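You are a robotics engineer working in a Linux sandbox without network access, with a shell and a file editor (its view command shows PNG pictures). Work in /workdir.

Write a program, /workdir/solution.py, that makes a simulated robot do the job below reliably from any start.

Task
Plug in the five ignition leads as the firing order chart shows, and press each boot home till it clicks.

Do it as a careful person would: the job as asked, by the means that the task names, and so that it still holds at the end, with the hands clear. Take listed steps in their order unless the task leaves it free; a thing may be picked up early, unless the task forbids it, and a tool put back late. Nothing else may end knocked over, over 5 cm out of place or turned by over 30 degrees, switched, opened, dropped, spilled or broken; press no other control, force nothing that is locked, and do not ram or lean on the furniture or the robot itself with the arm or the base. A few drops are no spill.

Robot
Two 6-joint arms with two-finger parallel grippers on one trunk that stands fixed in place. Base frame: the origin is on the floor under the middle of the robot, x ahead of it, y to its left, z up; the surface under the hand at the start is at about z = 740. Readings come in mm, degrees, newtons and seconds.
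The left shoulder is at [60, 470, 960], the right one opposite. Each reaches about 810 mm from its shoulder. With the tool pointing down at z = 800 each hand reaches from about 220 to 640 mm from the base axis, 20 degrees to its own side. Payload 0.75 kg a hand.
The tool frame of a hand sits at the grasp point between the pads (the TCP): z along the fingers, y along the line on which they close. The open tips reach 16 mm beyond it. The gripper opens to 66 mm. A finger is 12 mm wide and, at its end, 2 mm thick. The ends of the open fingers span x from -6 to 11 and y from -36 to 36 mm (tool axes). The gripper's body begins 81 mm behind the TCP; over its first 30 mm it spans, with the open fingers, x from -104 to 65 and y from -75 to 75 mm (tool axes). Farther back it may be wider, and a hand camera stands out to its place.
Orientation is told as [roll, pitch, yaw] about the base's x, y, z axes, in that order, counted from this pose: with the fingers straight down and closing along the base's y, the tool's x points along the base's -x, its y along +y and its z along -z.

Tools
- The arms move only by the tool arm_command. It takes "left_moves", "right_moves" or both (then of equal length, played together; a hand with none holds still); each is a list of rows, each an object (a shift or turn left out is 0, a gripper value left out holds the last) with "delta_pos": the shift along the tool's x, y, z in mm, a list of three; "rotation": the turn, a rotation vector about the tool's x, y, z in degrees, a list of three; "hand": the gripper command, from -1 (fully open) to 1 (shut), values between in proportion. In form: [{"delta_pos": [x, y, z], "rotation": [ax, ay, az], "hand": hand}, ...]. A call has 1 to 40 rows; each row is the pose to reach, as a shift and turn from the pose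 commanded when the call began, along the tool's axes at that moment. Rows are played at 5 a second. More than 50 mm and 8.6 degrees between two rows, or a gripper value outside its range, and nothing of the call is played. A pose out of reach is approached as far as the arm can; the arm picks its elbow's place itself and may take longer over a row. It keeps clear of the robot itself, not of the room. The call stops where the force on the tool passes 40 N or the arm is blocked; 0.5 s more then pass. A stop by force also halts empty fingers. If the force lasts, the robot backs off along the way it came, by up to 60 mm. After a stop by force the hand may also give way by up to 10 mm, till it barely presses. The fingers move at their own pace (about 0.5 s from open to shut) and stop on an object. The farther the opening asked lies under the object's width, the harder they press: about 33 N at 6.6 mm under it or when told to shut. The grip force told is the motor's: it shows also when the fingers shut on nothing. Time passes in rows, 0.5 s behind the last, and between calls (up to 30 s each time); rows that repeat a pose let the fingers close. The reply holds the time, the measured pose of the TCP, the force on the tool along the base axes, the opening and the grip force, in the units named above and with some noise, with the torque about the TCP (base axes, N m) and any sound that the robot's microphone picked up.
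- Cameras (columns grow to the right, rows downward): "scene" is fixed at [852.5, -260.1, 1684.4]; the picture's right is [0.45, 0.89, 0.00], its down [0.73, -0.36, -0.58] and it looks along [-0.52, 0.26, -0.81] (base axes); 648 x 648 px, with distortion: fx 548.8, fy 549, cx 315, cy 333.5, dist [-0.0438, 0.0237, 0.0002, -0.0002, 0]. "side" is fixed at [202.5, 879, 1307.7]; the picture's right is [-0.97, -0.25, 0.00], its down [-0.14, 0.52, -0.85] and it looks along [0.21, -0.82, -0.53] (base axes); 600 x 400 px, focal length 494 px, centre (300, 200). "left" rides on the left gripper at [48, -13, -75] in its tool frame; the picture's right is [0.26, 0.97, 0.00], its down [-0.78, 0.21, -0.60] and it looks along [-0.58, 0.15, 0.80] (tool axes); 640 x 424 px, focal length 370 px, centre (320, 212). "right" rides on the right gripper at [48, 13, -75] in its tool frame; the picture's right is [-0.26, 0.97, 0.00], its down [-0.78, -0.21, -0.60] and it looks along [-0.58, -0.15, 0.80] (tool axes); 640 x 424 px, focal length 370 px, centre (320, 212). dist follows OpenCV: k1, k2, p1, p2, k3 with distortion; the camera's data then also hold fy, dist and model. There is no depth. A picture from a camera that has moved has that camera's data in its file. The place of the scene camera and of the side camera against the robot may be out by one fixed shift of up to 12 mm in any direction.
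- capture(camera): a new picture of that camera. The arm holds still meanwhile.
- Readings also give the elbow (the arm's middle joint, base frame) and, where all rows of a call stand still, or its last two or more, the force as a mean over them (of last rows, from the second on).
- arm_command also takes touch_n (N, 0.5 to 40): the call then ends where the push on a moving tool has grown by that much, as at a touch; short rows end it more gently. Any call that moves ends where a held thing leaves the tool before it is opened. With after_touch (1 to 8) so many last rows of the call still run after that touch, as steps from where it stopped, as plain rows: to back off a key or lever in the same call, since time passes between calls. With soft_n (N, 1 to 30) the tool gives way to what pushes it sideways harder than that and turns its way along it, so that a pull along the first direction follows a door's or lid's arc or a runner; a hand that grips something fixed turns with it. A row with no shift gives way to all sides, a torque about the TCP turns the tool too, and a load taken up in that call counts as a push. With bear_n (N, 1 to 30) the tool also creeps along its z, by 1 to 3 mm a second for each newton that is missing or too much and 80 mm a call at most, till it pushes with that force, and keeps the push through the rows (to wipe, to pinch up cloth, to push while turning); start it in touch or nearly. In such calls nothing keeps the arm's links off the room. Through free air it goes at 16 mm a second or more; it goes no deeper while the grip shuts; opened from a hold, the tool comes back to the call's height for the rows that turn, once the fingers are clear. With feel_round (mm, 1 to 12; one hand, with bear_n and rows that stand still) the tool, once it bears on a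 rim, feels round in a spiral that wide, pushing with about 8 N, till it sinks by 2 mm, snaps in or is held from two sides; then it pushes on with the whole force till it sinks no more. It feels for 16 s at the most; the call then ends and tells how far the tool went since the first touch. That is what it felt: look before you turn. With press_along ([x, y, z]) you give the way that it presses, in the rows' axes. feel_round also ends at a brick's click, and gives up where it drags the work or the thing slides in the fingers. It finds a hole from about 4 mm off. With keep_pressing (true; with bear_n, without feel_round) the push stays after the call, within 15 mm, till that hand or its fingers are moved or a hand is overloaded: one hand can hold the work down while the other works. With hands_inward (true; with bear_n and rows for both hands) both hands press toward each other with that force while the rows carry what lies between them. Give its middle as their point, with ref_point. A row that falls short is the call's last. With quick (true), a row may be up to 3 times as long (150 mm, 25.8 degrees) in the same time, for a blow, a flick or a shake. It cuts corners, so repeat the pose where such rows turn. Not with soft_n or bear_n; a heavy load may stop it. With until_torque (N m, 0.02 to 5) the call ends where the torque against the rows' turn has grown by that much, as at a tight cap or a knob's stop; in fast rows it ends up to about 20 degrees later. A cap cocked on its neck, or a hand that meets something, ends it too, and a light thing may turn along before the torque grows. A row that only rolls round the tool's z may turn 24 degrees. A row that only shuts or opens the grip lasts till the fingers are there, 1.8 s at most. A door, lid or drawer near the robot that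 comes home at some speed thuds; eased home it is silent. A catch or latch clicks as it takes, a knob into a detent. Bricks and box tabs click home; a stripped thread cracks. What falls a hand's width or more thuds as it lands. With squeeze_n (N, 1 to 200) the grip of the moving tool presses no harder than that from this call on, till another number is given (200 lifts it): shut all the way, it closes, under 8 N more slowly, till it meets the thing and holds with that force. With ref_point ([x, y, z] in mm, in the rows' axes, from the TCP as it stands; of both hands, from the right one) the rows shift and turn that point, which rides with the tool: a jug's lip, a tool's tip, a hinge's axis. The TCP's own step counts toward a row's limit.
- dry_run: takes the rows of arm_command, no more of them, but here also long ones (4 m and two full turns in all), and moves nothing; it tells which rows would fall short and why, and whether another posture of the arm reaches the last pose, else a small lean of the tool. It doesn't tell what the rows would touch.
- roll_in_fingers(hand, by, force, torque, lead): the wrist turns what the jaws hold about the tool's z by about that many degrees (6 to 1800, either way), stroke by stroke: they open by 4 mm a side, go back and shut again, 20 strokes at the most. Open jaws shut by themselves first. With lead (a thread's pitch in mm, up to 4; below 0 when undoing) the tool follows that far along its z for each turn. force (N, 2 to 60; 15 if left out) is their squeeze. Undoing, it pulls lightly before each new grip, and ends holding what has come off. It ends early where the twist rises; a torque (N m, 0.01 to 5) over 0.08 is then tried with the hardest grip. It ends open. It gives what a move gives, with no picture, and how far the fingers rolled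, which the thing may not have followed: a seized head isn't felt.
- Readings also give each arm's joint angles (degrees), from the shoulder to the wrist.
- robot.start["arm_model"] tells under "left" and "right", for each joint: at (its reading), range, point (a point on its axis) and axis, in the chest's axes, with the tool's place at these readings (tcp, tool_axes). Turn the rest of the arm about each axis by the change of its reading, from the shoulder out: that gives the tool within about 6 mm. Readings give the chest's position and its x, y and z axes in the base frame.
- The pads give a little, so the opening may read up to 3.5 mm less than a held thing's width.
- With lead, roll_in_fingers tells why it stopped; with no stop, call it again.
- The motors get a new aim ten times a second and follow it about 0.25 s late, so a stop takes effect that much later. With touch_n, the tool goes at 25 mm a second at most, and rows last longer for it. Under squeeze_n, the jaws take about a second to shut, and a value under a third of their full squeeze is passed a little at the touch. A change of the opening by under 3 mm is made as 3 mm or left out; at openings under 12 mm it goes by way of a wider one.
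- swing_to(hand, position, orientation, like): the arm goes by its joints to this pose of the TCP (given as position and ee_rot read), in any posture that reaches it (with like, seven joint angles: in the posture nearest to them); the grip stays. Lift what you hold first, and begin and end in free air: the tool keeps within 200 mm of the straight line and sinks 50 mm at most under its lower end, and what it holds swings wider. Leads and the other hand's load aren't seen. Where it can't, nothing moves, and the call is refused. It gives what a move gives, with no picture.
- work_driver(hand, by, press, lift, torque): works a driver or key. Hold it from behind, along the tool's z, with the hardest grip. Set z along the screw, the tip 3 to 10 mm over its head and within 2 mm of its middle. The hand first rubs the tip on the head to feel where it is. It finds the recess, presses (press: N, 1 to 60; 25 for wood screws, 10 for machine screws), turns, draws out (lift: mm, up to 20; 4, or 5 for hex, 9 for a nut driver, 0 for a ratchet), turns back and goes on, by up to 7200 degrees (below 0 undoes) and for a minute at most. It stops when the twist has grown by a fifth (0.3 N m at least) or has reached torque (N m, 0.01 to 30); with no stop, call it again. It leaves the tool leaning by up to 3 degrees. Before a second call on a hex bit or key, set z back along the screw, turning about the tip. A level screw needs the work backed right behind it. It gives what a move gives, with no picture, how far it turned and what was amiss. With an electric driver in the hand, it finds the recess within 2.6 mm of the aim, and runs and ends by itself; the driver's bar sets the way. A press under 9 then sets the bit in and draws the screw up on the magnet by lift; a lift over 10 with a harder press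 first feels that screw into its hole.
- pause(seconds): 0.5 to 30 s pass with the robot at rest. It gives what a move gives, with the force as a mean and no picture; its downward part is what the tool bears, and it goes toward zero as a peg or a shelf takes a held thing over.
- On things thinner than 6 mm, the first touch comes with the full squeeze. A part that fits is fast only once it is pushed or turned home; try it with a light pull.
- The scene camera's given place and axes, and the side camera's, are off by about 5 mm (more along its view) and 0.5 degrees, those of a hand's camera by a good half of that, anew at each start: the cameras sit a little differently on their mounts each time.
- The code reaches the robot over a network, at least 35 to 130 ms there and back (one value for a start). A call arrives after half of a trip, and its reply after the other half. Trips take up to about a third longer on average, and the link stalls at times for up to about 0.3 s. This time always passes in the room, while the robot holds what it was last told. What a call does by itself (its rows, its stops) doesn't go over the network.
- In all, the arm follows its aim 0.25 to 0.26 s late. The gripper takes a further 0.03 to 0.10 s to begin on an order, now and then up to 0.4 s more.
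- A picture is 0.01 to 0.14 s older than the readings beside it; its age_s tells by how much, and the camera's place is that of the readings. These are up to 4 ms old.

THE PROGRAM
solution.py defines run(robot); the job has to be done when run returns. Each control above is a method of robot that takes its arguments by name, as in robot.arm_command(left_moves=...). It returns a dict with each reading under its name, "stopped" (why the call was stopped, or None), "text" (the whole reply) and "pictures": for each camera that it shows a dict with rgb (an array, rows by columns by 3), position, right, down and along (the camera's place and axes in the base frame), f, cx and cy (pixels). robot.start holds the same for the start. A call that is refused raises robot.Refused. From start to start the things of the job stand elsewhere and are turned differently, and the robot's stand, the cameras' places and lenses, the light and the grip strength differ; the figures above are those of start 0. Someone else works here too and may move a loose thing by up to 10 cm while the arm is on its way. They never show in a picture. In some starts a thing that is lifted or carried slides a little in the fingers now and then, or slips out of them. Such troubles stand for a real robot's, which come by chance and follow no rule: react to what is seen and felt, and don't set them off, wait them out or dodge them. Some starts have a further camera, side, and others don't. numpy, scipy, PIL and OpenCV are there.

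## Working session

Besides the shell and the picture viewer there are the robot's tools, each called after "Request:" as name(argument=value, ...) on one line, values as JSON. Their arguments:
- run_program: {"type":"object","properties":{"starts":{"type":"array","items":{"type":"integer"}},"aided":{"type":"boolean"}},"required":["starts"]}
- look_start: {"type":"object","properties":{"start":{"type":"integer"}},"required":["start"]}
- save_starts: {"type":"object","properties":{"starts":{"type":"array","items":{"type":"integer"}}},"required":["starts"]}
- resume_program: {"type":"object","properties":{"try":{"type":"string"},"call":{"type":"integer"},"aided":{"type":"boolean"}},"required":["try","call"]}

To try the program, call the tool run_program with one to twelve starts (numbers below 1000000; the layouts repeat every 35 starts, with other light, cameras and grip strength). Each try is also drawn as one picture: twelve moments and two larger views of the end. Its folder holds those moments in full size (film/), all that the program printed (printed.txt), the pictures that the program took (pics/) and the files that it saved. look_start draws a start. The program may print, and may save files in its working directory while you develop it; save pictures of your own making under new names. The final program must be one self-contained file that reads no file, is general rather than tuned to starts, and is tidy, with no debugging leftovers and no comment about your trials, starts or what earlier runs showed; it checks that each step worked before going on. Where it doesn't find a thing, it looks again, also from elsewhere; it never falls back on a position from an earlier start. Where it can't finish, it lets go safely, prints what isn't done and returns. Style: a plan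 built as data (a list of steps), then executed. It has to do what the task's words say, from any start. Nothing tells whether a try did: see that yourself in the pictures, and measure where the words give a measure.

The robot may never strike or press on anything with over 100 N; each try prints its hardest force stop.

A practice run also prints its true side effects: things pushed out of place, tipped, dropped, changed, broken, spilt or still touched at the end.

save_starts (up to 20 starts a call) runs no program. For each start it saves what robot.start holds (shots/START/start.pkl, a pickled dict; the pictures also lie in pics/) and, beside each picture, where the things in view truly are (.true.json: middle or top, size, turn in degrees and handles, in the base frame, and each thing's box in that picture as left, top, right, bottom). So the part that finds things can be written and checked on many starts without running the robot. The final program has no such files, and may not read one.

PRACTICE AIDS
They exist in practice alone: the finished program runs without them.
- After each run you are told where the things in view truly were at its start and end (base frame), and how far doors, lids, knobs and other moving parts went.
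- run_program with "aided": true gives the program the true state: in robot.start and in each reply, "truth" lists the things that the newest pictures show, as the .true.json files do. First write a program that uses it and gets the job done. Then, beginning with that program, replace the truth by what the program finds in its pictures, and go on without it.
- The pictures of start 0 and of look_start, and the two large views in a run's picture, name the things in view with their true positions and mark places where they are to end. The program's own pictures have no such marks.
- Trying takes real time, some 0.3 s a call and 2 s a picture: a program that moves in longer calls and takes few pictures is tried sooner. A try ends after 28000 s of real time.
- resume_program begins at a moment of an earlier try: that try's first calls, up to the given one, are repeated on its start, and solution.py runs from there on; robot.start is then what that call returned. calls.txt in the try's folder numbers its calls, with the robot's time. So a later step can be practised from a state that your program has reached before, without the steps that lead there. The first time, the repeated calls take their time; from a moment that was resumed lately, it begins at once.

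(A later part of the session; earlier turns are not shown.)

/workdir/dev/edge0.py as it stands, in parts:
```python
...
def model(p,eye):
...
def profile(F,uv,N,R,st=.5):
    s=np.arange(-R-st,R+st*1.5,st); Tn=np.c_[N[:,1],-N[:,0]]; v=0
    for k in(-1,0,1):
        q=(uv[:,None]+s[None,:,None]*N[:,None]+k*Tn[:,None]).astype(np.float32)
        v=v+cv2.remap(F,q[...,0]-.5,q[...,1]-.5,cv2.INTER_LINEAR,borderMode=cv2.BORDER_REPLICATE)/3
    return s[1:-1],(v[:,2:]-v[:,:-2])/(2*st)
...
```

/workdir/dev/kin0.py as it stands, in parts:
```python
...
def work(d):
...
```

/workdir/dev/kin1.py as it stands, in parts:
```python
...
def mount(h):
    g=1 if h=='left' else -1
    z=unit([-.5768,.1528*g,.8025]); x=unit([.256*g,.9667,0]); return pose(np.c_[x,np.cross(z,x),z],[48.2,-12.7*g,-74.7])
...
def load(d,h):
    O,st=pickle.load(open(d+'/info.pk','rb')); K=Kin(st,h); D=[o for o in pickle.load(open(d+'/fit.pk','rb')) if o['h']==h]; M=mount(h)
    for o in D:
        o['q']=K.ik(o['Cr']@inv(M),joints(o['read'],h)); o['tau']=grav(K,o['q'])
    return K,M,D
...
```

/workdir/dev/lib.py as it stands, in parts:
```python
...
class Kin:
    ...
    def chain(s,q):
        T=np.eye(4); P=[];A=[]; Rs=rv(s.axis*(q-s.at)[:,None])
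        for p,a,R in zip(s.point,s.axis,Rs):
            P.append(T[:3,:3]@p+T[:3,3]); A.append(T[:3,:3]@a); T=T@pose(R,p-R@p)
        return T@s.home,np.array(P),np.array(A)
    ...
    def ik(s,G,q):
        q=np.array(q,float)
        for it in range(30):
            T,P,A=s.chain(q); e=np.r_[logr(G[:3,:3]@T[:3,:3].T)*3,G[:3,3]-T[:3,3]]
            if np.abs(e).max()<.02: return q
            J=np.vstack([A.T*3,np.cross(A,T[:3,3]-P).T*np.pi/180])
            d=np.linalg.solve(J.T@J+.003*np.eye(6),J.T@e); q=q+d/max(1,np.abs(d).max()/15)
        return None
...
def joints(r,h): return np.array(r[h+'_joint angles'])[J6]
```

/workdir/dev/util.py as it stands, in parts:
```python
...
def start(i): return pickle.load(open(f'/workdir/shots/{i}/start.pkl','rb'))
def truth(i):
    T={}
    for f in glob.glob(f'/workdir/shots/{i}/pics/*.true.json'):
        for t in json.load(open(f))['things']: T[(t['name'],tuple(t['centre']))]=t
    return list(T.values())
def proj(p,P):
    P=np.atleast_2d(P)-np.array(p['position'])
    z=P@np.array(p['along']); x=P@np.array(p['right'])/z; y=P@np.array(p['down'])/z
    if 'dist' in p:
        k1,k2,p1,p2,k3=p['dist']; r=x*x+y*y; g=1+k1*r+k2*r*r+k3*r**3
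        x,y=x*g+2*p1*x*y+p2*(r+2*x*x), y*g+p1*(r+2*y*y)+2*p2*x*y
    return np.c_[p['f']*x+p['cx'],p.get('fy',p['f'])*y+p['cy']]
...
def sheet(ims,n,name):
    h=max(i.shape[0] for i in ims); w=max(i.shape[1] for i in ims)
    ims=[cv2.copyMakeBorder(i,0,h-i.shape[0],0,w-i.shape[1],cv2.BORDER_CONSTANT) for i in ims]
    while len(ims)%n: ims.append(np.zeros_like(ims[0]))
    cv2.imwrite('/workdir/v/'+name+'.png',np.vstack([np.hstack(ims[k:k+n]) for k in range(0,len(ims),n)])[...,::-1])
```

```bash
cd /workdir/dev; ls -l --time-style=full-iso ../runs/005_start*/{s000.pkl,s107.pkl} | cut -c30-; cat > lag.py <<'E'
from kin1 import *
for d in sys.argv[1:]:
  for h in('left','right'):
    K,M,D=load(d,h)
    q=np.array([o['q'] for o in D]); qr=np.array([joints(o['read'],h) for o in D]); c=np.array([K.ik(o['cmd'],o['q']) for o in D]); tau=np.array([o['tau'] for o in D])
    F=np.array([np.r_[o['read'][h+'_torque'],o['read'][h+'_force']] for o in D])
    tq=[]
    for o,f in zip(D,F):
        T,P,A=K.chain(o['q']); tq.append(A@f[:3]+np.cross(A,T[:3,3]-P)@f[3:]/1000)
    tq=np.array(tq)
    lag=(c-q)[1:]; s=np.sign(np.diff(c,axis=0)); print(d[-7:],h,'q-qread',np.abs(q-qr).mean(0))
    for j in range(6):
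        m=np.abs(np.diff(c[:,j]))>3
        A=np.c_[s[m,j],np.ones(m.sum())]; x=np.linalg.lstsq(A,lag[m,j],rcond=None)[0]
        k=np.polyfit(c[:,j]-qr[:,j],tq[:,j],1)
        print('  ',j,'dead,sag',x,'rms',round(np.std(A@x-lag[m,j]),2),'| torque/deg, offs',k,'rms',round(np.std(np.polyval(k,c[:,j]-qr[:,j])-tq[:,j]),2),'range',np.percentile(lag[:,j],[0,100]))
E
python3 lag.py ../runs/005_start{1,5}
```

```text
94 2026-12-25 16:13:31.474256260 +0000 ../runs/005_start1/s000.pkl
97 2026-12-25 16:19:50.315580509 +0000 ../runs/005_start1/s107.pkl
94 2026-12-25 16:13:30.250748323 +0000 ../runs/005_start20/s000.pkl
97 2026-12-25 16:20:07.228702811 +0000 ../runs/005_start20/s107.pkl
94 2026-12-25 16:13:30.500647078 +0000 ../runs/005_start5/s000.pkl
97 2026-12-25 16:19:41.306070796 +0000 ../runs/005_start5/s107.pkl
_start1 left q-qread [0.05 0.07 0.09 0.09 0.07 0.09]
   0 dead,sag [ 0.09 -0.03] rms 0.11 | torque/deg, offs [-1.01 -0.18] rms 0.75 range [-0.41  0.33]
   1 dead,sag [ 0.45 -0.46] rms 0.56 | torque/deg, offs [0.83 0.98] rms 0.72 range [-2.12  0.61]
   2 dead,sag [0.12 0.27] rms 0.89 | torque/deg, offs [-1.59  1.21] rms 2.94 range [-0.92  4.38]
   3 dead,sag [0.02 0.08] rms 0.2 | torque/deg, offs [0.19 0.01] rms 0.19 range [-0.3   0.53]
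   4 dead,sag [-0.05 -0.3 ] rms 0.52 | torque/deg, offs [0.37 0.75] rms 2.52 range [-2.43  0.4 ]
   5 dead,sag [ 0.24 -0.04] rms 0.22 | torque/deg, offs [-0.16  0.01] rms 0.05 range [-0.88  0.6 ]
_start1 right q-qread [0.03 0.08 0.14 0.05 0.06 0.05]
   0 dead,sag [ 0.12 -0.05] rms 0.11 | torque/deg, offs [-0.51  0.01] rms 0.49 range [-0.41  0.33]
   1 dead,sag [ 0.5  -0.41] rms 0.37 | torque/deg, offs [0.8 0.6] rms 0.95 range [-1.64  0.55]
   2 dead,sag [0.34 0.29] rms 0.42 | torque/deg, offs [-4.43  0.56] rms 1.91 range [-0.85  1.56]
   3 dead,sag [0.01 0.2 ] rms 0.27 | torque/deg, offs [ 0.22 -0.05] rms 0.16 range [-0.41  0.78]
   4 dead,sag [ 0.01 -0.14] rms 0.3 | torque/deg, offs [3.36 0.61] rms 2.3 range [-0.91  0.45]
   5 dead,sag [0.31 0.03] rms 0.22 | torque/deg, offs [-0.18  0.  ] rms 0.05 range [-0.83  0.74]
_start5 left q-qread [0.04 0.05 0.09 0.03 0.04 0.03]
   0 dead,sag [ 0.3  -0.04] rms 0.09 | torque/deg, offs [-0.85  0.01] rms 0.53 range [-0.54  0.49]
   1 dead,sag [ 0.42 -0.62] rms 0.61 | torque/deg, offs [0.65 0.79] rms 0.56 range [-2.58  0.4 ]
   2 dead,sag [0.19 0.35] rms 0.61 | torque/deg, offs [-2.71  1.2 ] rms 2.4 range [-0.7   2.48]
   3 dead,sag [-0.01 -0.11] rms 0.13 | torque/deg, offs [-0.07  0.01] rms 0.2 range [-0.75  0.17]
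   4 dead,sag [-0.04 -0.29] rms 0.27 | torque/deg, offs [1.96 0.59] rms 2.11 range [-1.04  0.13]
   5 dead,sag [0.27 0.02] rms 0.2 | torque/deg, offs [-0.22  0.  ] rms 0.05 range [-0.58  0.89]Traceback (most recent call last):
  File "/workdir/dev/lag.py", line 5, in <module>
    q=np.array([o['q'] for o in D]); qr=np.array([joints(o['read'],h) for o in D]); c=np.array([K.ik(o['cmd'],o['q']) for o in D]); tau=np.array([o['tau'] for o in D])
                                                                                      ~~~~~~~~^^^^^^^^^^^^^^^^^^^^^^^^^^^^^^^^^^^^
ValueError: setting an array element with a sequence. The requested array has an inhomogeneous shape after 1 dimensions. The detected shape was (54,) + inhomogeneous part.
```

```bash
mkdir -p /workdir/src; cd /workdir/src; cat > a_geom.py <<'E'
"""Plug in five ignition leads as the firing order chart shows.

All places are in the engine's frame (mm, degrees): the origin is on the table
under the distributor's centre tower, the axes are those of the robot's base.
"""
from collections import namedtuple

import cv2
import numpy as np
from scipy import ndimage
from scipy.spatial import cKDTree
from scipy.spatial.transform import Rotation

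# ------------------------------------------------------------------ geometry

X, Y, Z = np.eye(3)
DOWN = np.diag([-1.0, 1.0, -1.0])
TABLE_Z = 740.0


class Trouble(Exception):
    """A step did not work."""


def norm(v):
    return np.linalg.norm(v, axis=-1)


def unit(v):
    v = np.asarray(v, float)
    return v / np.maximum(norm(v), 1e-9)[..., None]


def turn(vector):
    return Rotation.from_rotvec(vector, degrees=True).as_matrix()


def turn_of(matrix):
    return Rotation.from_matrix(matrix).as_rotvec(degrees=True)


def pose(axes, place):
    result = np.eye(4)
    result[:3, :3], result[:3, 3] = axes, place
    return result


def inverse(T):
    return pose(T[:3, :3].T, -T[:3, :3].T @ T[:3, 3])


def apply(T, points):
    return np.asarray(points, float) @ T[:3, :3].T + T[:3, 3]


def shifted(T, shift):
    return pose(T[:3, :3], T[:3, 3] + shift)


def nudge(x):
    """The pose given by a rotation vector and a shift."""
    return pose(turn(x[:3]), x[3:])


def gap(A, B):
    """The rotation vector and shift that lead from pose A to B, in A's axes."""
    step = inverse(A) @ B
    return np.r_[turn_of(step[:3, :3]), step[:3, 3]]


def squared_up(axes):
    u, _, v = np.linalg.svd(axes)
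    return u @ v


def leaning(heading, lean):
    """Tool axes with the fingers leaning from straight down toward a heading."""
    return turn(Z * heading) @ turn(-Y * lean) @ DOWN


def heading_of(v):
    return np.degrees(np.arctan2(v[1], v[0]))


def angle_between(a, b):
    return np.degrees(np.arccos(np.clip(unit(a) @ unit(b), -1, 1)))


def between(A, B, step=35.0, angle=6.0):
    """Poses along the straight way from A to B, without A."""
    w = turn_of(A[:3, :3].T @ B[:3, :3])
    shift = B[:3, 3] - A[:3, 3]
    n = int(max(1, np.ceil(norm(shift) / step), np.ceil(norm(w) / angle)))
    return [pose(A[:3, :3] @ turn(w * k / n), A[:3, 3] + shift * k / n) for k in range(1, n + 1)]


def slopes(function, x, step=0.01):
    """A function's value and Jacobian."""
    value = function(x)
    return value, np.array([(function(x + step * e) - value) / step for e in np.eye(len(x))]).T


E
cat > b_shapes.py <<'E'
# -------------------------------------------------------------------- shapes

def circle(centre, axis, radius, spacing=2.5):
    """Points and tangents of a circle."""
    u = unit(np.cross(axis, [0.3, 0.5, 0.8]))
    v = np.cross(axis, u)
    t = np.linspace(0, 2 * np.pi, int(np.clip(6.3 * radius / spacing, 12, 60)), endpoint=False)[:, None]
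    return centre + radius * (np.cos(t) * u + np.sin(t) * v), np.cos(t) * v - np.sin(t) * u


def segment(a, b, count):
    t = (np.arange(count)[:, None] + 0.5) / count
    return a + t * (b - a), np.tile(unit(b - a), (count, 1))


def joined(parts):
    return tuple(np.concatenate(column) for column in zip(*parts))


def rectangle(centre, u, v, count):
    corners = np.array(centre) + [u + v, v - u, -u - v, u - v]
    return joined(segment(corners[k - 1], corners[k], count) for k in range(4))


class Cone(namedtuple("Cone", "origin axis r0 h0 r1 h1")):
    """A cut cone or cylinder, with radius r0 at height h0 along its axis and r1 at h1."""

    def flanks(self, eye, count):
        """Points and tangents of the two outline edges that are seen from eye."""
        height = (eye - self.origin) @ self.axis
        out = eye - self.origin - height * self.axis
        u = unit(out)
        v = np.cross(self.axis, u)
        cos = np.clip((self.r0 + self.taper * (height - self.h0)) / max(norm(out), 1e-6), -1, 1)
        ends = [[self.origin + h * self.axis + r * (cos * u + side * np.sqrt(1 - cos ** 2) * v)
                 for r, h in ((self.r0, self.h0), (self.r1, self.h1))] for side in (1, -1)]
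        return joined([segment(*ends[0], count), segment(*ends[1][::-1], count)])

    @property
    def taper(self):
        return (self.r1 - self.r0) / (self.h1 - self.h0)

    def hides(self, points, ways):
        """Which of the rays that start at points run through this cone."""
        p = points - self.origin
        h, dh = p @ self.axis, ways @ self.axis
        dh = np.where(np.abs(dh) < 1e-6, 1e-6, dh)
        ta, tb = (self.h0 + 0.1 - h) / dh, (self.h1 - 0.1 - h) / dh
        first, last = np.maximum(np.minimum(ta, tb), 0.5), np.maximum(ta, tb)
        r, dr = self.r0 - 0.25 + self.taper * (h - self.h0), self.taper * dh
        a = 1 - dh ** 2 - dr ** 2
        b = (p * ways).sum(1) - h * dh - r * dr
        c = (p * p).sum(1) - h ** 2 - r ** 2
        nearest = np.clip(-b / np.where(np.abs(a) < 1e-9, 1e-9, a), first, last)
        return (first < last) & (np.min([(a * t + 2 * b) * t + c for t in (first, last, nearest)], axis=0) < 0)

    def distance(self, points):
        p = points - self.origin
        h = p @ self.axis
        inside = np.clip(h, self.h0, self.h1)
        out = norm(p - h[:, None] * self.axis) - self.r0 - self.taper * (inside - self.h0)
        return np.hypot(np.maximum(out, 0), h - inside)


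class Box(namedtuple("Box", "low high")):
    def hides(self, points, ways):
        ways = np.where(np.abs(ways) < 1e-6, 1e-6, ways)
        ta, tb = (np.add(self.low, 0.2) - points) / ways, (np.subtract(self.high, 0.2) - points) / ways
        return np.maximum(np.minimum(ta, tb).max(1), 0.5) < np.maximum(ta, tb).min(1)

    def distance(self, points):
        return norm(points - np.clip(points, self.low, self.high))


def turned(origin, axis, *profile):
    """The cones of a turned part, from its (radius, height) pairs."""
    return [Cone(np.array(origin, float), axis, *a, *b) for a, b in zip(profile, profile[1:]) if b[1] > a[1]]


def hidden(points, eye, solids):
    ways = unit(eye - points)
    return np.any([solid.hides(points, ways) for solid in solids], axis=0)


# ---------------------------------------------------------------- the engine

WELLS = {n: np.array([109.6, 67.4 - 85 * (n - 1), 80]) for n in (1, 2, 3, 4)}
FIRING_ORDER = (1, 3, 4, 2)
# As on the chart, the towers follow the firing order clockwise from the yellow one.
TOWERS = {n: turn(-90 * k * Z) @ [-26.15, 26.15, 100.2] for k, n in enumerate(FIRING_ORDER)}
SOCKETS = {**{f"well {n}": place for n, place in WELLS.items()},
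           **{f"tower {n}": place for n, place in TOWERS.items()},
           "centre tower": np.array([0, 0, 100.2]), "coil": np.array([0, -150.1, 120.2])}


class Engine:
    """The engine's solids and the edges that show in pictures."""

    def __init__(self):
        coil = SOCKETS["coil"] * [1, 1, 0]
        self.outlined = (turned((0, 0, 0), Z, (49.9, 39.2), (49.9, 53.3), (51.9, 53.3), (49.2, 80))
                         + turned(coil, Z, (26.9, 12), (26.9, 89.1), (10.4, 101.4))
                         + turned((-0.6, 0, 37.9), Y, (18.5, 69.6), (18.5, 82.5))
                         + turned((139.1, 0, 67.4), Y, (12.6, -222), (12.6, 102))
                         + turned((0, 102.3, 67.4), X, (12.6, 80), (12.6, 139))
                         + turned((0, -222.3, 67.4), X, (12.6, 80), (12.6, 139)))
        self.solids = (turned((0, 0, 0), Z, (25, 12), (25, 39.2))
                       + turned((79.9, 0, 67.4), Y, (12.6, -222), (12.6, 102))
                       + [Box((80, -222, 0), (139, 102, 80)), Box((67.5, -231, 0), (151.5, 111, 68)),
                          Box((-63.9, -255.6, 0), (164.9, 134.4, 12.3))])
        edges = [circle(Z * h, Z, r) for r, h in ((49.2, 80), (51.9, 53.3), (49.9, 39.2))]
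        edges += [circle(coil + Z * h, Z, 26.9, 5) for h in (33.3, 53.2, 89.1)]
        edges += [circle(np.array([-0.6, y, 37.9]), Y, 18.5, 6) for y in (69.6, 82.5)]
        edges.append(rectangle((50.5, -60.6, 12.3), 114.4 * X, 195 * Y, 30))
        mouths = []
        for name, top in SOCKETS.items():
            if name.startswith("well"):
                mouths.append(circle(top, Z, 6.4))
                edges += [circle(top, Z, 16.3, 5), rectangle(top + [-11.8, -31, 0], 12.3 * X, 10.2 * Y, 4),
                          rectangle((67.3, top[1], 52.8), 11.1 * Z, 11.2 * Y, 4)]
            else:
                r, foot = 10 if name == "tower 1" else 9.5, top[2] - (18.8 if name == "coil" else 20.2)
                mouths.append(circle(top, Z, 3.7))
                edges += [circle(top * [1, 1, 0] + Z * h, Z, r, 4) for h in (foot, top[2] - 2.3)]
                side, chamfer = turned(top * [1, 1, 0], Z, (r, foot), (r, top[2] - 2.3), (r - 2.3, top[2]))
                self.outlined.append(side)
                self.solids.append(chamfer)
        self.solids += self.outlined
        self.mouths, self.edges = joined(mouths), joined(edges)

    def outline(self, eye):
        """Points and tangents of the edges seen from eye, and which of them are dark inside."""
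        flanks = [cone.flanks(eye, int(np.clip((cone.h1 - cone.h0) / 4.5, 3, 24))) for cone in self.outlined]
        points, tangents = joined([self.mouths, self.edges] + flanks)
        seen = ~hidden(points, eye, self.solids)
        return points[seen], tangents[seen], (np.arange(len(points)) < len(self.mouths[0]))[seen]

    def distance(self, points):
        return np.min([solid.distance(points) for solid in self.solids], axis=0)


ENGINE = Engine()


E
cat > c_view.py <<'E'
# ------------------------------------------------------------------ pictures

def given_pose(picture):
    return pose(squared_up(np.c_[picture["right"], picture["down"], picture["along"]]), picture["position"])


class View:
    """A picture, with its camera's pose in the engine's frame."""

    def __init__(self, picture, camera):
        self.pose = camera
        self.rgb = np.ascontiguousarray(picture["rgb"])
        self.focal = np.array([picture["f"], picture.get("fy", picture["f"])])
        self.centre = np.array([picture["cx"], picture["cy"]]) - 0.5
        self.distortion = np.array(picture.get("dist", np.zeros(5)), float)
        self.covered = np.zeros(self.rgb.shape[:2], np.uint8)
        soft = cv2.GaussianBlur(self.rgb.astype(np.float32), (0, 0), 0.7)
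        total = soft.sum(2) + 40
        # brightness, redness, yellowness
        self.tones = np.dstack([np.log(total), 4 * (soft[..., 0] - soft[..., 1]) / total,
                                4 * (soft[..., 1] - soft[..., 2]) / total])

    @property
    def eye(self):
        return self.pose[:3, 3]

    def project(self, points, camera=None):
        local = apply(inverse(self.pose if camera is None else camera), points)
        flat = local[..., :2] / np.maximum(local[..., 2:], 1.0)
        r2 = np.minimum((flat ** 2).sum(-1, keepdims=True), 2.0)
        k1, k2, _, _, k3 = self.distortion
        return flat * (1 + r2 * (k1 + r2 * (k2 + r2 * k3))) * self.focal + self.centre

    def rays(self, pixels):
        bent = flat = (np.asarray(pixels, float) - self.centre) / self.focal
        k1, k2, _, _, k3 = self.distortion
        for _ in range(4):
            r2 = (flat ** 2).sum(-1, keepdims=True)
            flat = bent / (1 + r2 * (k1 + r2 * (k2 + r2 * k3)))
        return unit(np.concatenate([flat, np.ones_like(flat[..., :1])], -1) @ self.pose[:3, :3].T)

    def on_level(self, pixels, z):
        """Where the rays of these pixels meet the level z."""
        rays = self.rays(pixels)
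        return self.eye + rays * (z - self.eye[2]) / np.minimum(rays[..., 2:], -1e-3)

    def shows(self, pixels, border=3):
        """Which pixels lie in the picture and are not covered."""
        size = np.array(self.covered.shape[::-1])
        u, v = np.moveaxis(np.clip(np.round(pixels), 0, size - 1).astype(int), -1, 0)
        return ((pixels > border) & (pixels < size - 1 - border)).all(-1) & (self.covered[v, u] == 0)

    def cover(self, points, margin=4):
        """Mark the convex body round these points as standing in the way."""
        hull = cv2.convexHull(np.clip(self.project(points), -5000, 5000).astype(np.int32))
        cv2.fillConvexPoly(self.covered, hull, 1)
        cv2.polylines(self.covered, [hull], True, 1, 2 * margin)

    def sample(self, pixels, image=None):
        flat = np.asarray(pixels, np.float32).reshape(-1, 2)
        image = self.tones if image is None else image
        padded = np.pad(flat, ((0, -len(flat) % 256), (0, 0))).reshape(-1, 256, 2)
        values = cv2.remap(image, padded, None, cv2.INTER_LINEAR, borderMode=cv2.BORDER_REPLICATE)
        return values.reshape(-1, *image.shape[2:])[:len(flat)].reshape(*np.shape(pixels)[:-1], *image.shape[2:])

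    def edge_pixels(self, points, tangents, camera=None):
        """Pixels and normals of model edges; a circle's normals point outward."""
        pixels = self.project(points, camera)
        along = unit(self.project(points + 0.1 * tangents, camera) - pixels)
        return pixels, np.c_[-along[:, 1], along[:, 0]]

    def nearest_edges(self, pixels, normals, reach, strength):
        """Seek along each normal for an edge: its pixel and how much to trust it."""
        steps = np.arange(-reach - 0.5, reach + 0.75, 0.5)
        lines = pixels[:, None] + steps[:, None] * normals[:, None]
        tones = np.mean([self.sample(lines + k * normals[:, None, ::-1] * [1, -1]) for k in (-1, 0, 1)], axis=0)
        rise, steps = strength(tones[:, 2:] - tones[:, :-2]), steps[1:-1]
        peaks = (rise[:, 1:-1] >= rise[:, 2:]) & (rise[:, 1:-1] > rise[:, :-2])
        merit = peaks * np.sqrt(np.maximum(rise[:, 1:-1], 0)) * np.exp(-1.4 * (steps[1:-1] / reach) ** 2)
        best = merit.argmax(1) + 1
        a, b, c = (rise[np.arange(len(rise)), best + k] for k in (-1, 0, 1))
        offset = steps[best] + 0.25 * np.clip((a - c) / np.minimum(a - 2 * b + c, -1e-9), -1, 1)
        return pixels + offset[:, None] * normals, np.clip((b - 0.012) / 0.05, 0, 1) * (merit.max(1) > 0)

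    def edge_maps(self, blur):
        """How strongly an edge runs through each pixel, for eight directions of its normal."""
        gx, gy = cv2.Sobel(self.tones, -1, 1, 0) / 8, cv2.Sobel(self.tones, -1, 0, 1) / 8
        across = [np.minimum(norm(gx * np.float32(np.cos(a)) + gy * np.float32(np.sin(a))) / 0.08, 1)
                  for a in np.arange(8) * np.pi / 8]
        return np.array([cv2.GaussianBlur(across[k] - 0.7 * across[k - 4], (0, 0), blur) * (self.covered == 0)
                         for k in range(8)])


def direction_bins(normals):
    return np.round(np.arctan2(normals[:, 1], normals[:, 0]) * 8 / np.pi).astype(int) % 8


EngineFit = namedtuple("EngineFit", "pose information count share")


def fit_engine(view, camera, reaches, stiffness=1.0):
    """The camera pose near the given one at which the engine's edges meet those of the picture."""
    prior, x = np.diag([0.5, 0.5, 0.5, 0.05, 0.05, 0.05]) * stiffness, np.zeros(6)
    for reach in reaches:
        now = camera @ nudge(x)
        points, tangents, dark = ENGINE.outline(now[:3, 3])
        pixels, normals = view.edge_pixels(points, tangents, now)
        seen = view.shows(pixels)
        if seen.sum() < 30:
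            return EngineFit(camera, np.zeros((6, 6)), 0, 0)
        points, normals, dark = points[seen], normals[seen], dark[seen]
        found, trust = view.nearest_edges(pixels[seen], normals, reach,
                                          lambda g: np.where(dark[:, None], g[..., 0], norm(g)))
        for _ in range(3):
            miss, J = slopes(lambda v: ((view.project(points, camera @ nudge(v)) - found) * normals).sum(1), x)
            weight = trust / (1 + (miss / max(0.6, reach / 4)) ** 2) ** 2
            information = J.T @ (weight[:, None] * J)
            x = x - np.linalg.solve(information + prior, J.T @ (weight * miss) + prior @ x)
    return EngineFit(camera @ nudge(x), information, weight.sum(), weight.mean())


def seek_engine_from_hand(view):
    """Fit the engine in a picture whose camera pose may be out by several degrees."""
    maps, guesses = np.pad(view.edge_maps(2.0), ((0, 0), (70, 70), (70, 70))), []
    for roll in (-9, -6, -3, 0, 3, 6, 9):
        for depth in (-15, 0, 15):
            camera = view.pose @ nudge([0, 0, roll, 0, 0, depth])
            pixels, normals = view.edge_pixels(*ENGINE.outline(camera[:3, 3])[:2], camera)
            seen = view.shows(pixels)
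            votes = np.zeros((141, 141), np.float32)
            for (u, v), k in zip(pixels[seen].astype(int), direction_bins(normals[seen])):
                votes += maps[k, v:v + 141, u:u + 141]
            dv, du = np.degrees((np.array(np.unravel_index(votes.argmax(), votes.shape)) - 70) / view.focal / 1.1)
            guesses.append((votes.max(), camera @ nudge([dv, -du, 0, 0, 0, 0])))
    guesses.sort(key=lambda guess: -guess[0])
    return max((fit_engine(view, camera, (10, 7, 5, 3, 2, 2)) for _, camera in guesses[:4]), key=lambda f: f.count)


def seek_engine_on_table(picture):
    """Search the table in a fixed camera's picture: the engine's pose in the base frame, and the fit."""
    view = View(picture, given_pose(picture))
    maps, best = view.edge_maps(1.2), (-np.inf, None)
    size = np.array(maps.shape[:0:-1])
    places = np.mgrid[250:600:4, -250:300:4, TABLE_Z:TABLE_Z + 1].reshape(3, -1).T
    for yaw in (0, -4, 4, -8, 8):
        middle = pose(turn(Z * yaw), places.mean(0))
        points, tangents, _ = ENGINE.outline(apply(inverse(middle), view.eye))
        points, tangents = points[::3] @ middle[:3, :3].T, tangents[::3] @ middle[:3, :3].T
        bins = direction_bins(view.edge_pixels(points + middle[:3, 3], tangents)[1])
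        votes = np.zeros(len(places))
        for point, k in zip(points, bins):
            u, v = np.clip(np.round(view.project(places + point)), 0, size - 1).astype(int).T
            votes += maps[k, v, u] / len(points)
        if votes.max() > best[0]:
            best = votes.max(), pose(middle[:3, :3], places[votes.argmax()])
    fit = fit_engine(view, inverse(best[1]) @ view.pose, (4, 3, 2, 2))
    return view.pose @ inverse(fit.pose), fit


E
cat > /workdir/dev/build.sh <<'E'
cd /workdir; cat src/*.py > dev/sol.py
E
sh ../dev/build.sh; cd ../dev; cat > t1.py <<'E'
from sol import *
import util,pickle,time
eng=pickle.load(open('eng.pkl','rb'))
for i in (0,10,12,13,15):
    t=time.time(); E,f=seek_engine_on_table(util.start(i)['pictures']['scene']); print(i,E[:3,3].round(1),eng[i,'scene'][:3,3].round(1),round(f.count),round(f.share,2),round(time.time()-t,2))
from kin1 import mount
ims=[]
for d in('005_start1','005_start5'):
  O,st=pickle.load(open(f'../runs/{d}/info.pk','rb')); O=pose(np.eye(3),O)
  for o in pickle.load(open(f'../runs/{d}/fit.pk','rb'))[::27]:
    p=pickle.load(open(o['f'],'rb')); v=View(p,inverse(O)@given_pose(p)); T=v.pose@inverse(mount(o['h']))
    for g in(1,-1):
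        v.cover(apply(T,np.array([(-6,33,16),(7,33,16),(7,36,16),(-6,36,16),(-32,33,-55),(34,33,-45),(34,52,-50),(-32,52,-55)])*[1,g,1]))
    t=time.time(); f=seek_engine_from_hand(v); print(gap(O@f.pose,o['Ct']).round(2),round(f.count),round(f.share,2),round(time.time()-t,2))
    im=v.rgb.copy(); im[cv2.morphologyEx(v.covered,cv2.MORPH_GRADIENT,np.ones((2,2)))>0]=(0,255,0); ims.append(im[::2,::2])
util.sheet(ims,4,'a')
E
python3 t1.py
```

```text
0 [406.8  66.  741.1] [406.8  66.1 743. ] 439 0.53 1.22
10 [339.7  12.6 738.2] [340.7  14.2 737.3] 356 0.4 1.25
12 [449.4 -52.3 753.2] [449.9 -50.7 756.6] 489 0.58 1.15
13 [447.7 -41.7 738.9] [447.6 -41.9 740.4] 488 0.59 1.17
15 [448.2  20.9 738.8] [448.4  20.3 740.1] 418 0.54 1.18
[ 0.01  0.01 -0.    0.01  0.09 -0.19] 253 0.42 0.53
[-0.02  0.04  0.01 -0.13 -0.07  0.01] 252 0.46 0.46
[ 0.    0.01  0.02 -0.04  0.02 -0.11] 266 0.61 0.42
[-0.12  0.06 -0.04 -0.25 -0.53  0.17] 255 0.52 0.4
[-0.04  0.05  0.01 -0.3  -0.23  0.11] 361 0.57 0.45
[-0.02  0.02 -0.02 -0.12 -0.09  0.09] 376 0.55 0.42
[-0.   -0.04 -0.02  0.21 -0.02  0.07] 312 0.61 0.38
[-0.03 -0.02 -0.02  0.13 -0.17  0.04] 286 0.54 0.39
```

View /workdir/v/a.png

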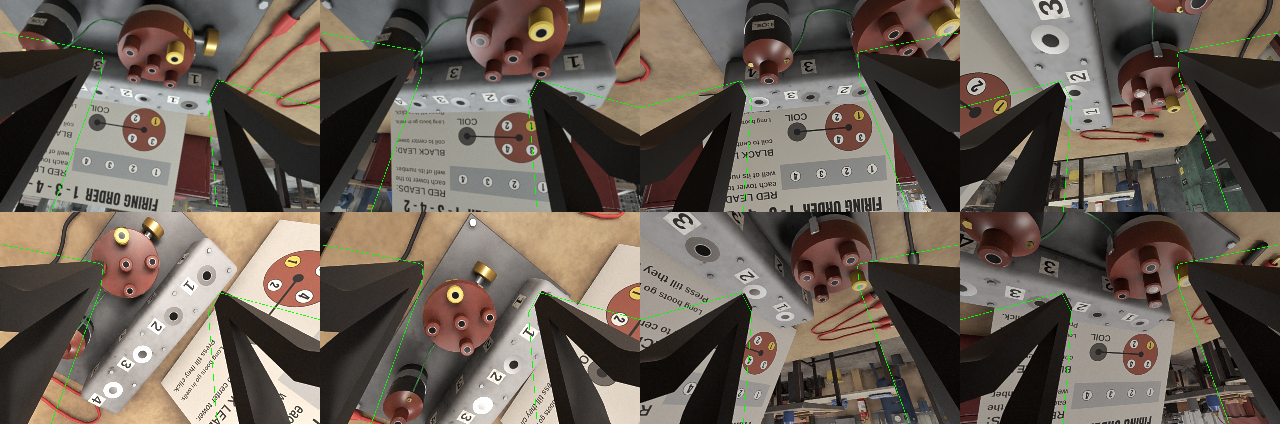

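```bash
cd /workdir/src; cat > d_arm.py <<'E'
# ---------------------------------------------------------------------- arms

OPEN = 66.0
# One finger as seen in the tool's frame, with its pad at y = 0.
FINGER = np.array([(-6, 0, 16), (7, 0, 16), (7, 3, 16), (-6, 3, 16),
                   (-22, 0, -55), (29, 0, -45), (29, 17, -50), (-22, 17, -55)], float)


def fingers(width):
    return [(FINGER + Y * width / 2) * [1, side, 1] for side in (1, -1)]


class Linkage:
    """An arm's six joints, as the robot describes them."""

    USED = [0, 1, 3, 4, 5, 6]

    def __init__(self, model, chest):
        self.at, self.range = np.array(model["at"])[self.USED], np.array(model["range"])[self.USED]
        self.points = apply(chest, np.array(model["point"])[self.USED])
        self.axes = unit(np.array(model["axis"])[self.USED]) @ chest[:3, :3].T
        self.home = chest @ pose(squared_up(np.array(model["tool_axes"]).T), model["tcp"])

    def chain(self, q):
        """The tool's pose and each joint's point and axis."""
        T, points, axes = np.eye(4), np.empty((6, 3)), np.empty((6, 3))
        for k, R in enumerate(turn(self.axes * (q - self.at)[:, None])):
            points[k], axes[k] = apply(T, self.points[k]), T[:3, :3] @ self.axes[k]
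            T = T @ pose(R, self.points[k] - R @ self.points[k])
        return T @ self.home, points, axes

    def tool(self, q):
        return self.chain(q)[0]

    def solve(self, goal, q):
        """The joint angles near q that come nearest to the goal, and whether they reach it."""
        for _ in range(30):
            T, points, axes = self.chain(q)
            miss = np.r_[3 * turn_of(goal[:3, :3] @ T[:3, :3].T), goal[:3, 3] - T[:3, 3]]
            if np.abs(miss).max() < 0.02:
                return q, True
            J = np.vstack([3 * axes.T, np.radians(np.cross(axes, T[:3, 3] - points).T)])
            step = np.linalg.solve(J.T @ J + 0.003 * np.eye(6), J.T @ miss)
            q = q + step / max(1, np.abs(step).max() / 15)
        return q, False

    def room(self, q):
        """Degrees to the nearest joint limit."""
        return min((q - self.range[:, 0]).min(), (self.range[:, 1] - q).min())


class Arm:
    """An arm that learns from its views of the engine where its tool truly is."""

    # How far off the joint readings, the camera's mount and the base may be.
    DOUBT = np.array([1.5, 0.6, 0.8, 3, 2, 3] + [0.25] * 3 + [3] * 3 + [0.15, 0.15, 0.5] + [12] * 3)

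    def __init__(self, robot, name, base):
        start = robot.start
        self.robot, self.name, self.side, self.base = robot, name, 1 if name == "left" else -1, base
        self.links = Linkage(start["arm_model"][name], pose(np.array(start["chest axes"]).T, start["chest position"]))
        self.errors, self.sightings = np.zeros(18), []
        self.opening = OPEN
        self.read(start)
        self.command = self.told
        self.mount = inverse(self.told) @ given_pose(start["pictures"][name])

    # What the readings tell

    def read(self, reply):
        self.reply = reply
        axes = Rotation.from_euler("xyz", reply[self.name + "_ee_rot"], degrees=True).as_matrix() @ DOWN
        self.told = pose(axes, reply[self.name + "_position"])
        self.q = self.links.solve(self.told, np.array(reply[self.name + "_joint angles"])[Linkage.USED])[0]
        self.width = reply[self.name + "_grip_width"]
        self.force = np.array(reply.get(self.name + "_mean force", reply[self.name + "_force"]))

    def true_tool(self, q, errors=None):
        errors = self.errors if errors is None else errors
        return nudge(errors[12:]) @ self.base @ self.links.tool(q + errors[:6])

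    def true_mount(self, errors=None):
        return self.mount @ nudge((self.errors if errors is None else errors)[6:12])

    @property
    def tool(self):
        return self.true_tool(self.q)

    def joints_for(self, goal, q=None):
        """The joint readings at which the tool truly is at the goal, and whether it gets there."""
        goal = inverse(nudge(self.errors[12:]) @ self.base) @ goal
        q, reached = self.links.solve(goal, (self.q if q is None else q) + self.errors[:6])
        return q - self.errors[:6], reached

    def trace(self, goals, start=None, q=None, wrist=8):
        """The joint angles after a move through the goals, or None if the arm cannot follow it."""
        now = self.tool if start is None else start
        for goal in goals:
            for T in between(now, goal, 60, 12):
                q, reached = self.joints_for(T, q)
                if not reached or self.links.room(q) < 3 or q[4] < wrist:
                    return None
            now = goal
        return q

    # Looking

    def look(self):
        picture = self.robot.capture(camera=self.name)["pictures"][self.name]
        self.q = self.links.solve(given_pose(picture) @ inverse(self.mount), self.q)[0]
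        view = View(picture, self.tool @ self.true_mount())
        for finger in fingers(self.width):
            view.cover(apply(self.tool, finger), 5 if len(self.sightings) > 3 else 14)
        return view

    def learn(self, fit):
        """Refine the arm's errors by one more sighting of the engine."""
        spread = np.linalg.inv(fit.information / 4 + 1e-4 * np.eye(6)) + np.diag([0.04] * 3 + [0.2] * 3) ** 2
        self.sightings.append((self.q, fit.pose, np.linalg.cholesky(np.linalg.inv(spread)).T))

        def misses(errors):
            mount = self.true_mount(errors)
            return np.concatenate([weight @ gap(camera, self.true_tool(q, errors) @ mount)
                                   for q, camera, weight in self.sightings])

        for _ in range(3):
            miss, J = slopes(misses, self.errors)
            weight = np.repeat(1 / (1 + (miss.reshape(-1, 6) ** 2).sum(1) / 40), 6)
            self.errors = self.errors - np.linalg.solve(J.T @ (weight[:, None] * J) + np.diag(self.DOUBT ** -2),
                                                        J.T @ (weight * miss) + self.errors / self.DOUBT ** 2)

    def aimed(self, axes, target, distance, pixel_rise=14):
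        """The tool pose with these axes whose camera sees the target clear of the fingers."""
        mount = self.true_mount()
        way = axes @ mount[:3, :3] @ turn(X * pixel_rise) @ Z
        return pose(axes, np.asarray(target) - way * distance - axes @ mount[:3, 3])

    # Moving

    def play(self, commands, **options):
        """Play poses given in the robot's own terms. True if all of them were played."""
        for first in range(0, len(commands), 40):
            batch = commands[first:first + 40]
            rows = [{"rotation": step[:3].tolist(), "delta_pos": step[3:].tolist(), "hand": 1 - 2 * self.opening / OPEN}
                    for step in (gap(self.command, T) for T in batch)]
            self.read(self.robot.arm_command(**{self.name + "_moves": rows}, **options))
            if self.reply["stopped"] or any("out of reach" in key for key in self.reply):
                self.command = self.told
                return False
            self.command = batch[-1]
        return True

    def move(self, *goals, step=35.0, **options):
        """Move the tool along straight lines through the goals."""
        commands, now, q = [], self.tool, self.q
        for goal in goals:
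            for T in between(now, goal):
                q = self.joints_for(T, q)[0]
            commands += between(commands[-1] if commands else self.command, self.links.tool(q), step)
            now = goal
        return self.play(commands, **options)

    def swing(self, goal, q=None):
        """Go by the joints; afterwards the commanded pose is known exactly."""
        q = self.joints_for(goal, q)[0]
        T = self.links.tool(q)
        angles = Rotation.from_matrix(T[:3, :3] @ DOWN).as_euler("xyz", degrees=True)
        self.read(self.robot.swing_to(hand=self.name, position=T[:3, 3].tolist(), orientation=angles.tolist(),
                                      like=np.insert(q, 2, 0).tolist()))
        self.command = T

    def grip(self, opening, **options):
        self.opening = opening
        self.play([self.command] * 3, **options)

    def rest(self, seconds=0.5):
        self.read(self.robot.pause(seconds=seconds))


E
sh ../dev/build.sh; cd ../dev; cat > rec.py <<'E'
"""Development wrapper: records replies, logs to a file, saves and restores state for resumed tries."""
import pickle, os, sys, time, numpy as np
np.set_printoptions(suppress=True,linewidth=220,precision=2)
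class Rec:
    def __init__(s,robot):
        s._r=robot; s.start=robot.start; s.Refused=robot.Refused; s.n=0; s.f=open('rec.pk','wb'); s.last=robot.start; s.truth=robot.start.get('truth')
        pickle.dump(('start',{},robot.start),s.f)
    def __getattr__(s,name):
        def call(**kw):
            s.n+=1
            r=getattr(s._r,name)(**kw); pickle.dump((name,kw,r),s.f); s.f.flush(); s.last=r
            if r.get('truth') is not None: s.truth=r['truth']
            ex={k:v for k,v in r.items() if not k.startswith(('left_','right_','left joints','right joints','chest','text','pictures','time','truth','taken')) and v}
            if ex: print(f'  [{s.n} {name}]',ex)
            return r
        return call
def tolog(): sys.stdout=open('log.txt','w',buffering=1)
def load(d):
    out=[]
    with open(d+'/rec.pk','rb') as f:
        while True:
            try: out.append(pickle.load(f))
            except Exception: return out
E
cat > t2.py <<'E'
from sol import *
import util,pickle
np.set_printoptions(suppress=True,linewidth=220,precision=1)
class R: start=util.start(0)
for O in ([340,10],[455,-50],[455,165],[340,105]):
  for h in('left','right'):
    A=Arm(R,h,pose(np.eye(3),[-O[0],-O[1],-740])); g=A.side; o=[]
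    for az,lean,t,d in[(-20,-10,(40,-30,70),290),(-100,0,(50,-20,70),250),(-90,40,(50,0,70),240),(-45,20,(20,0,80),190),(10,45,(30,-20,80),200),(30,0,(40,-30,70),230),(-10,-35,(40,0,70),190),(-70,-30,(40,0,70),200)]:
        t=np.array(t,float); t[1]=-50+g*(t[1]+70)
        T=A.aimed(leaning(g*az,lean),t,d); q,ok=A.joints_for(T); o.append(f'{T[2,3]:.0f}:{q[4]:.0f}/{A.links.room(q):.0f}{"" if ok else "X"}')
    print(O,h,*o)
E
python3 t2.py
```

```text
[340, 10] left 271:118/8X 227:90/33 157:43/55 168:44/53 140:74/29 208:107/11X 166:122/4X 179:125/1X
[340, 10] right 270:106/20 226:81/45 156:49/57 167:39/62 139:65/42 207:84/37 165:135/-9X 178:135/-9X
[455, -50] left 271:115/11X 227:110/5X 157:54/34 168:58/31 140:84/3 208:103/10X 166:120/6X 179:123/3X
[455, -50] right 270:116/10X 226:89/35 156:63/45 167:42/57 139:53/45 207:90/29 165:120/6X 178:132/-6X
[455, 165] left 271:119/7 227:87/37 157:64/45 168:41/58 140:51/47 208:88/32 166:125/1X 179:130/-4X
[455, 165] right 270:103/19X 226:110/3X 156:53/33 167:61/28 139:86/0X 207:91/14X 165:109/10X 178:111/11X
[340, 105] left 271:104/22 227:80/46 157:50/56 168:38/60 140:64/44 208:82/40 166:122/4X 179:129/-3X
[340, 105] right 270:110/16X 226:93/30 156:42/54 167:46/51 139:76/26 207:111/2X 165:115/9X 178:118/8X
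```

```bash
cd /workdir/dev; cat > t3.py <<'E'
from sol import *
import util,pickle
np.set_printoptions(suppress=True,linewidth=220,precision=1)
class R: start=util.start(0)
eng=pickle.load(open('eng.pkl','rb'))
A={h:Arm(R,h,pose(np.eye(3),[0,0,-740])) for h in('left','right')}
def ok(a,T,w=8):
    b=a.links.points[0]; home=pose(DOWN,[b[0]+300,b[1]-a.side*200,230]); q=a.joints_for(home)[0]
    return a.trace([T],home,q,w)
bad=0
for i in range(35):
    o=[]
    for t in util.truth(i):
        if 'boot' not in t['name']: continue
        a=np.radians(t['yaw']); d=np.array([np.sin(a),-np.cos(a),0]); c=np.array(t['centre'])-[0,0,740]
        if 'red' in t['name']: d=d*-np.sign(d[0])
        else: d=-d
        c=c-d*(20 if 'long' in t['name'] else 6)
        res={}
        for h in(A if 'black' in t['name'] else ['left' if c[1]>50 else 'right']):
            best=None
            for lean in(42,36,30,20):
                T=pose(leaning(heading_of(-d),-lean),c)
                if all(ok(A[h],shifted(T,s)) is not None for s in(0*Z,70*Z)): best=lean;break
            res[h[0]]=best
        if 'black' in t['name'] or 42 not in res.values(): o.append((t['name'][:5],int(c[0]),int(c[1]),res))
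    print(i,*o)
print('insertion: feasible headings (engine corners)')
for O in ([340,10],[455,-50],[455,165],[340,105]):
  for h in A:
    for s in('well 1','well 2','well 3','well 4','centre tower','coil'):
        if s[-1] in('34' if h=='left' else '12'): continue
        o=[]
        for hd in range(-120,121,20):
            q=ok(A[h],pose(leaning(hd,48),SOCKETS[s]+[O[0],O[1],20]),-200); o.append('   .' if q is None else f'{q[4]:4.0f}')
        print(f'{str(O):11s}{h:6s}{s:13s}',*o)
E
python3 t3.py | sed "s/'//g"
```

```text
0 (black, 225, 223, {l: 42, r: None}) (black, 230, -79, {l: 42, r: 42})
1 (red l, 420, 175, {l: 36}) (black, 271, 90, {l: 42, r: 42}) (black, 318, -209, {l: None, r: 42})
2 (black, 303, 2, {l: None, r: 42}) (black, 287, -300, {l: None, r: 42})
3 (black, 312, 262, {l: 42, r: None}) (black, 338, -39, {l: 42, r: 20})
4 (black, 303, 75, {l: 36, r: 42}) (black, 259, -224, {l: None, r: 42})
5 (black, 275, 280, {l: 42, r: None}) (black, 305, -20, {l: 42, r: 20})
6 (black, 314, 151, {l: 42, r: 42}) (black, 273, -148, {l: 42, r: 42})
7 (red s, 433, 216, {l: 36}) (red l, 406, 172, {l: 36}) (black, 371, 78, {l: 30, r: 42}) (black, 355, -224, {l: None, r: 42})
8 (black, 201, 151, {l: 42, r: 42}) (black, 244, -148, {l: 42, r: 42})
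9 (black, 276, 105, {l: 42, r: 42}) (black, 357, -185, {l: None, r: 42})
10 (black, 205, 214, {l: 42, r: 42}) (black, 199, -88, {l: 42, r: 42})
11 (black, 274, 63, {l: 36, r: 42}) (black, 287, -239, {l: None, r: 42})
12 (black, 300, 109, {l: 42, r: 42}) (black, 286, -192, {l: None, r: 42})
13 (red l, 376, 139, {l: 36}) (black, 277, 139, {l: 42, r: 42}) (black, 312, -161, {l: 42, r: 42})
14 (black, 294, 74, {l: 42, r: 42}) (black, 245, -223, {l: None, r: 42})
15 (black, 366, 84, {l: 30, r: 42}) (black, 338, -217, {l: None, r: 42})
16 (black, 264, 113, {l: 42, r: 42}) (black, 207, -183, {l: 42, r: 42})
17 (black, 263, 237, {l: 42, r: None}) (black, 273, -65, {l: 42, r: 36})
18 (black, 259, 173, {l: 42, r: 42}) (black, 287, -128, {l: 42, r: 42})
19 (black, 235, 120, {l: 42, r: 42}) (black, 265, -180, {l: 42, r: 42})
20 (black, 261, 104, {l: 42, r: 42}) (black, 216, -195, {l: 42, r: 42})
21 (black, 279, 163, {l: 42, r: 42}) (black, 241, -136, {l: 42, r: 42})
22 (black, 282, 187, {l: 42, r: None}) (black, 307, -114, {l: 42, r: 42})
23 (black, 239, 16, {l: 20, r: 42}) (black, 241, -286, {l: None, r: 42})
24 (black, 260, 137, {l: 42, r: 42}) (black, 293, -164, {l: 42, r: 42})
25 (red l, 484, 334, {l: 36}) (black, 311, 169, {l: 42, r: None}) (black, 357, -130, {l: 42, r: 42})
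26 (black, 295, 185, {l: 42, r: None}) (black, 353, -111, {l: 42, r: 42})
27 (black, 298, 184, {l: 42, r: None}) (black, 306, -117, {l: 42, r: 42})
28 (black, 295, 285, {l: 42, r: None}) (black, 346, -12, {l: 42, r: None})
29 (black, 358, 238, {l: 42, r: None}) (black, 277, -52, {l: 42, r: 30})
30 (red s, 436, -192, {r: 30}) (red l, 453, -241, {r: 36}) (black, 360, 207, {l: 42, r: None}) (black, 353, -95, {l: 42, r: 36})
31 (black, 277, 183, {l: 42, r: 42}) (black, 288, -119, {l: 42, r: 42})
32 (black, 274, 138, {l: 42, r: 42}) (black, 316, -162, {l: 42, r: 42})
33 (black, 271, -25, {l: None, r: 42}) (black, 221, -323, {l: None, r: 42})
34 (black, 304, 147, {l: 42, r: 42}) (black, 261, -152, {l: 42, r: 42})
insertion: feasible headings (engine corners)
[340, 10]  left  well 1          73   53   34   15    7   25   44   63   83    .    .    .    .
[340, 10]  left  well 2          75   51   30   10   12   32   53   77    .    .    .    .    .
[340, 10]  left  centre tower    60   40   21   -4   19   38   57   76   98    .    .    .    .
[340, 10]  left  coil            71   44   25   19   34   57    .    .    .    .    .    .    .
[340, 10]  right well 3           .    .    .    .   81   61   42   24    7   16   35   53   73
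[340, 10]  right well 4           .    .  104   86   69   52   35   20  -13   24   40   57   75
[340, 10]  right centre tower     .    .    .    .    .   79   59   39   20   -1   20   40   60
[340, 10]  right coil             .  119  108   94   79   64   48   31   14   14   31   48   65
[455, -50] left  well 1           .    .   46   25   14   28   51    .    .    .    .    .    .
[455, -50] left  well 2           .    .    .   35   31    .    .    .    .    .    .    .    .
[455, -50] left  centre tower     .   55   32   14   19   38   61    .    .    .    .    .    .
[455, -50] left  coil             .    .    .    .    .    .    .    .    .    .    .    .    .
[455, -50] right well 3           .    .    .    .   75   53   32   12    8   28   48   70    .
[455, -50] right well 4           .    .    .   83   63   43   24    6   15   34   53   73   96
[455, -50] right centre tower     .    .    .    .   91   68   47   27    7   13   34   54   75
[455, -50] right coil             .  122  104   87   70   52   34   16    8   26   45   62   79
[455, 165] left  well 1          96   73   53   34   15    6   25   44   63   84    .    .    .
[455, 165] left  well 2           .   70   48   28    8   13   33   54   76    .    .    .    .
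[455, 165] left  centre tower    76   59   41   23   -8   19   36   54   72   90  109    .    .
[455, 165] left  coil            78   55   34   14   12   32   53   75    .    .    .    .    .
[455, 165] right well 3           .    .    .    .    .    .    .    .   30   34    .    .    .
[455, 165] right well 4           .    .    .    .    .    .   50   28   14   25   46    .    .
[455, 165] right centre tower     .    .    .    .    .    .    .    .    .    .    .    .    .
[455, 165] right coil             .    .    .    .    .   82   57   35   16   14   33   55   80
[340, 105] left  well 1          74   57   40   24  -12   20   36   53   70   87  105    .    .
[340, 105] left  well 2          73   53   34   16    7   24   43   62   82    .    .    .    .
[340, 105] left  centre tower    61   45   28   14   16   32   49   66   82   98  113    .    .
[340, 105] left  coil            62   41   20    5   23   44   65   88    .    .    .    .    .
[340, 105] right well 3           .    .    .    .    .   76   52   31   11   10   30   51   74
[340, 105] right well 4           .    .    .    .   83   62   43   24    7   15   34   53   73
[340, 105] right centre tower     .    .    .    .    .    .   74   49   28   11   20   40   63
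[340, 105] right coil             .    .    .  113   92   74   55   36   17    5   24   43   61
```

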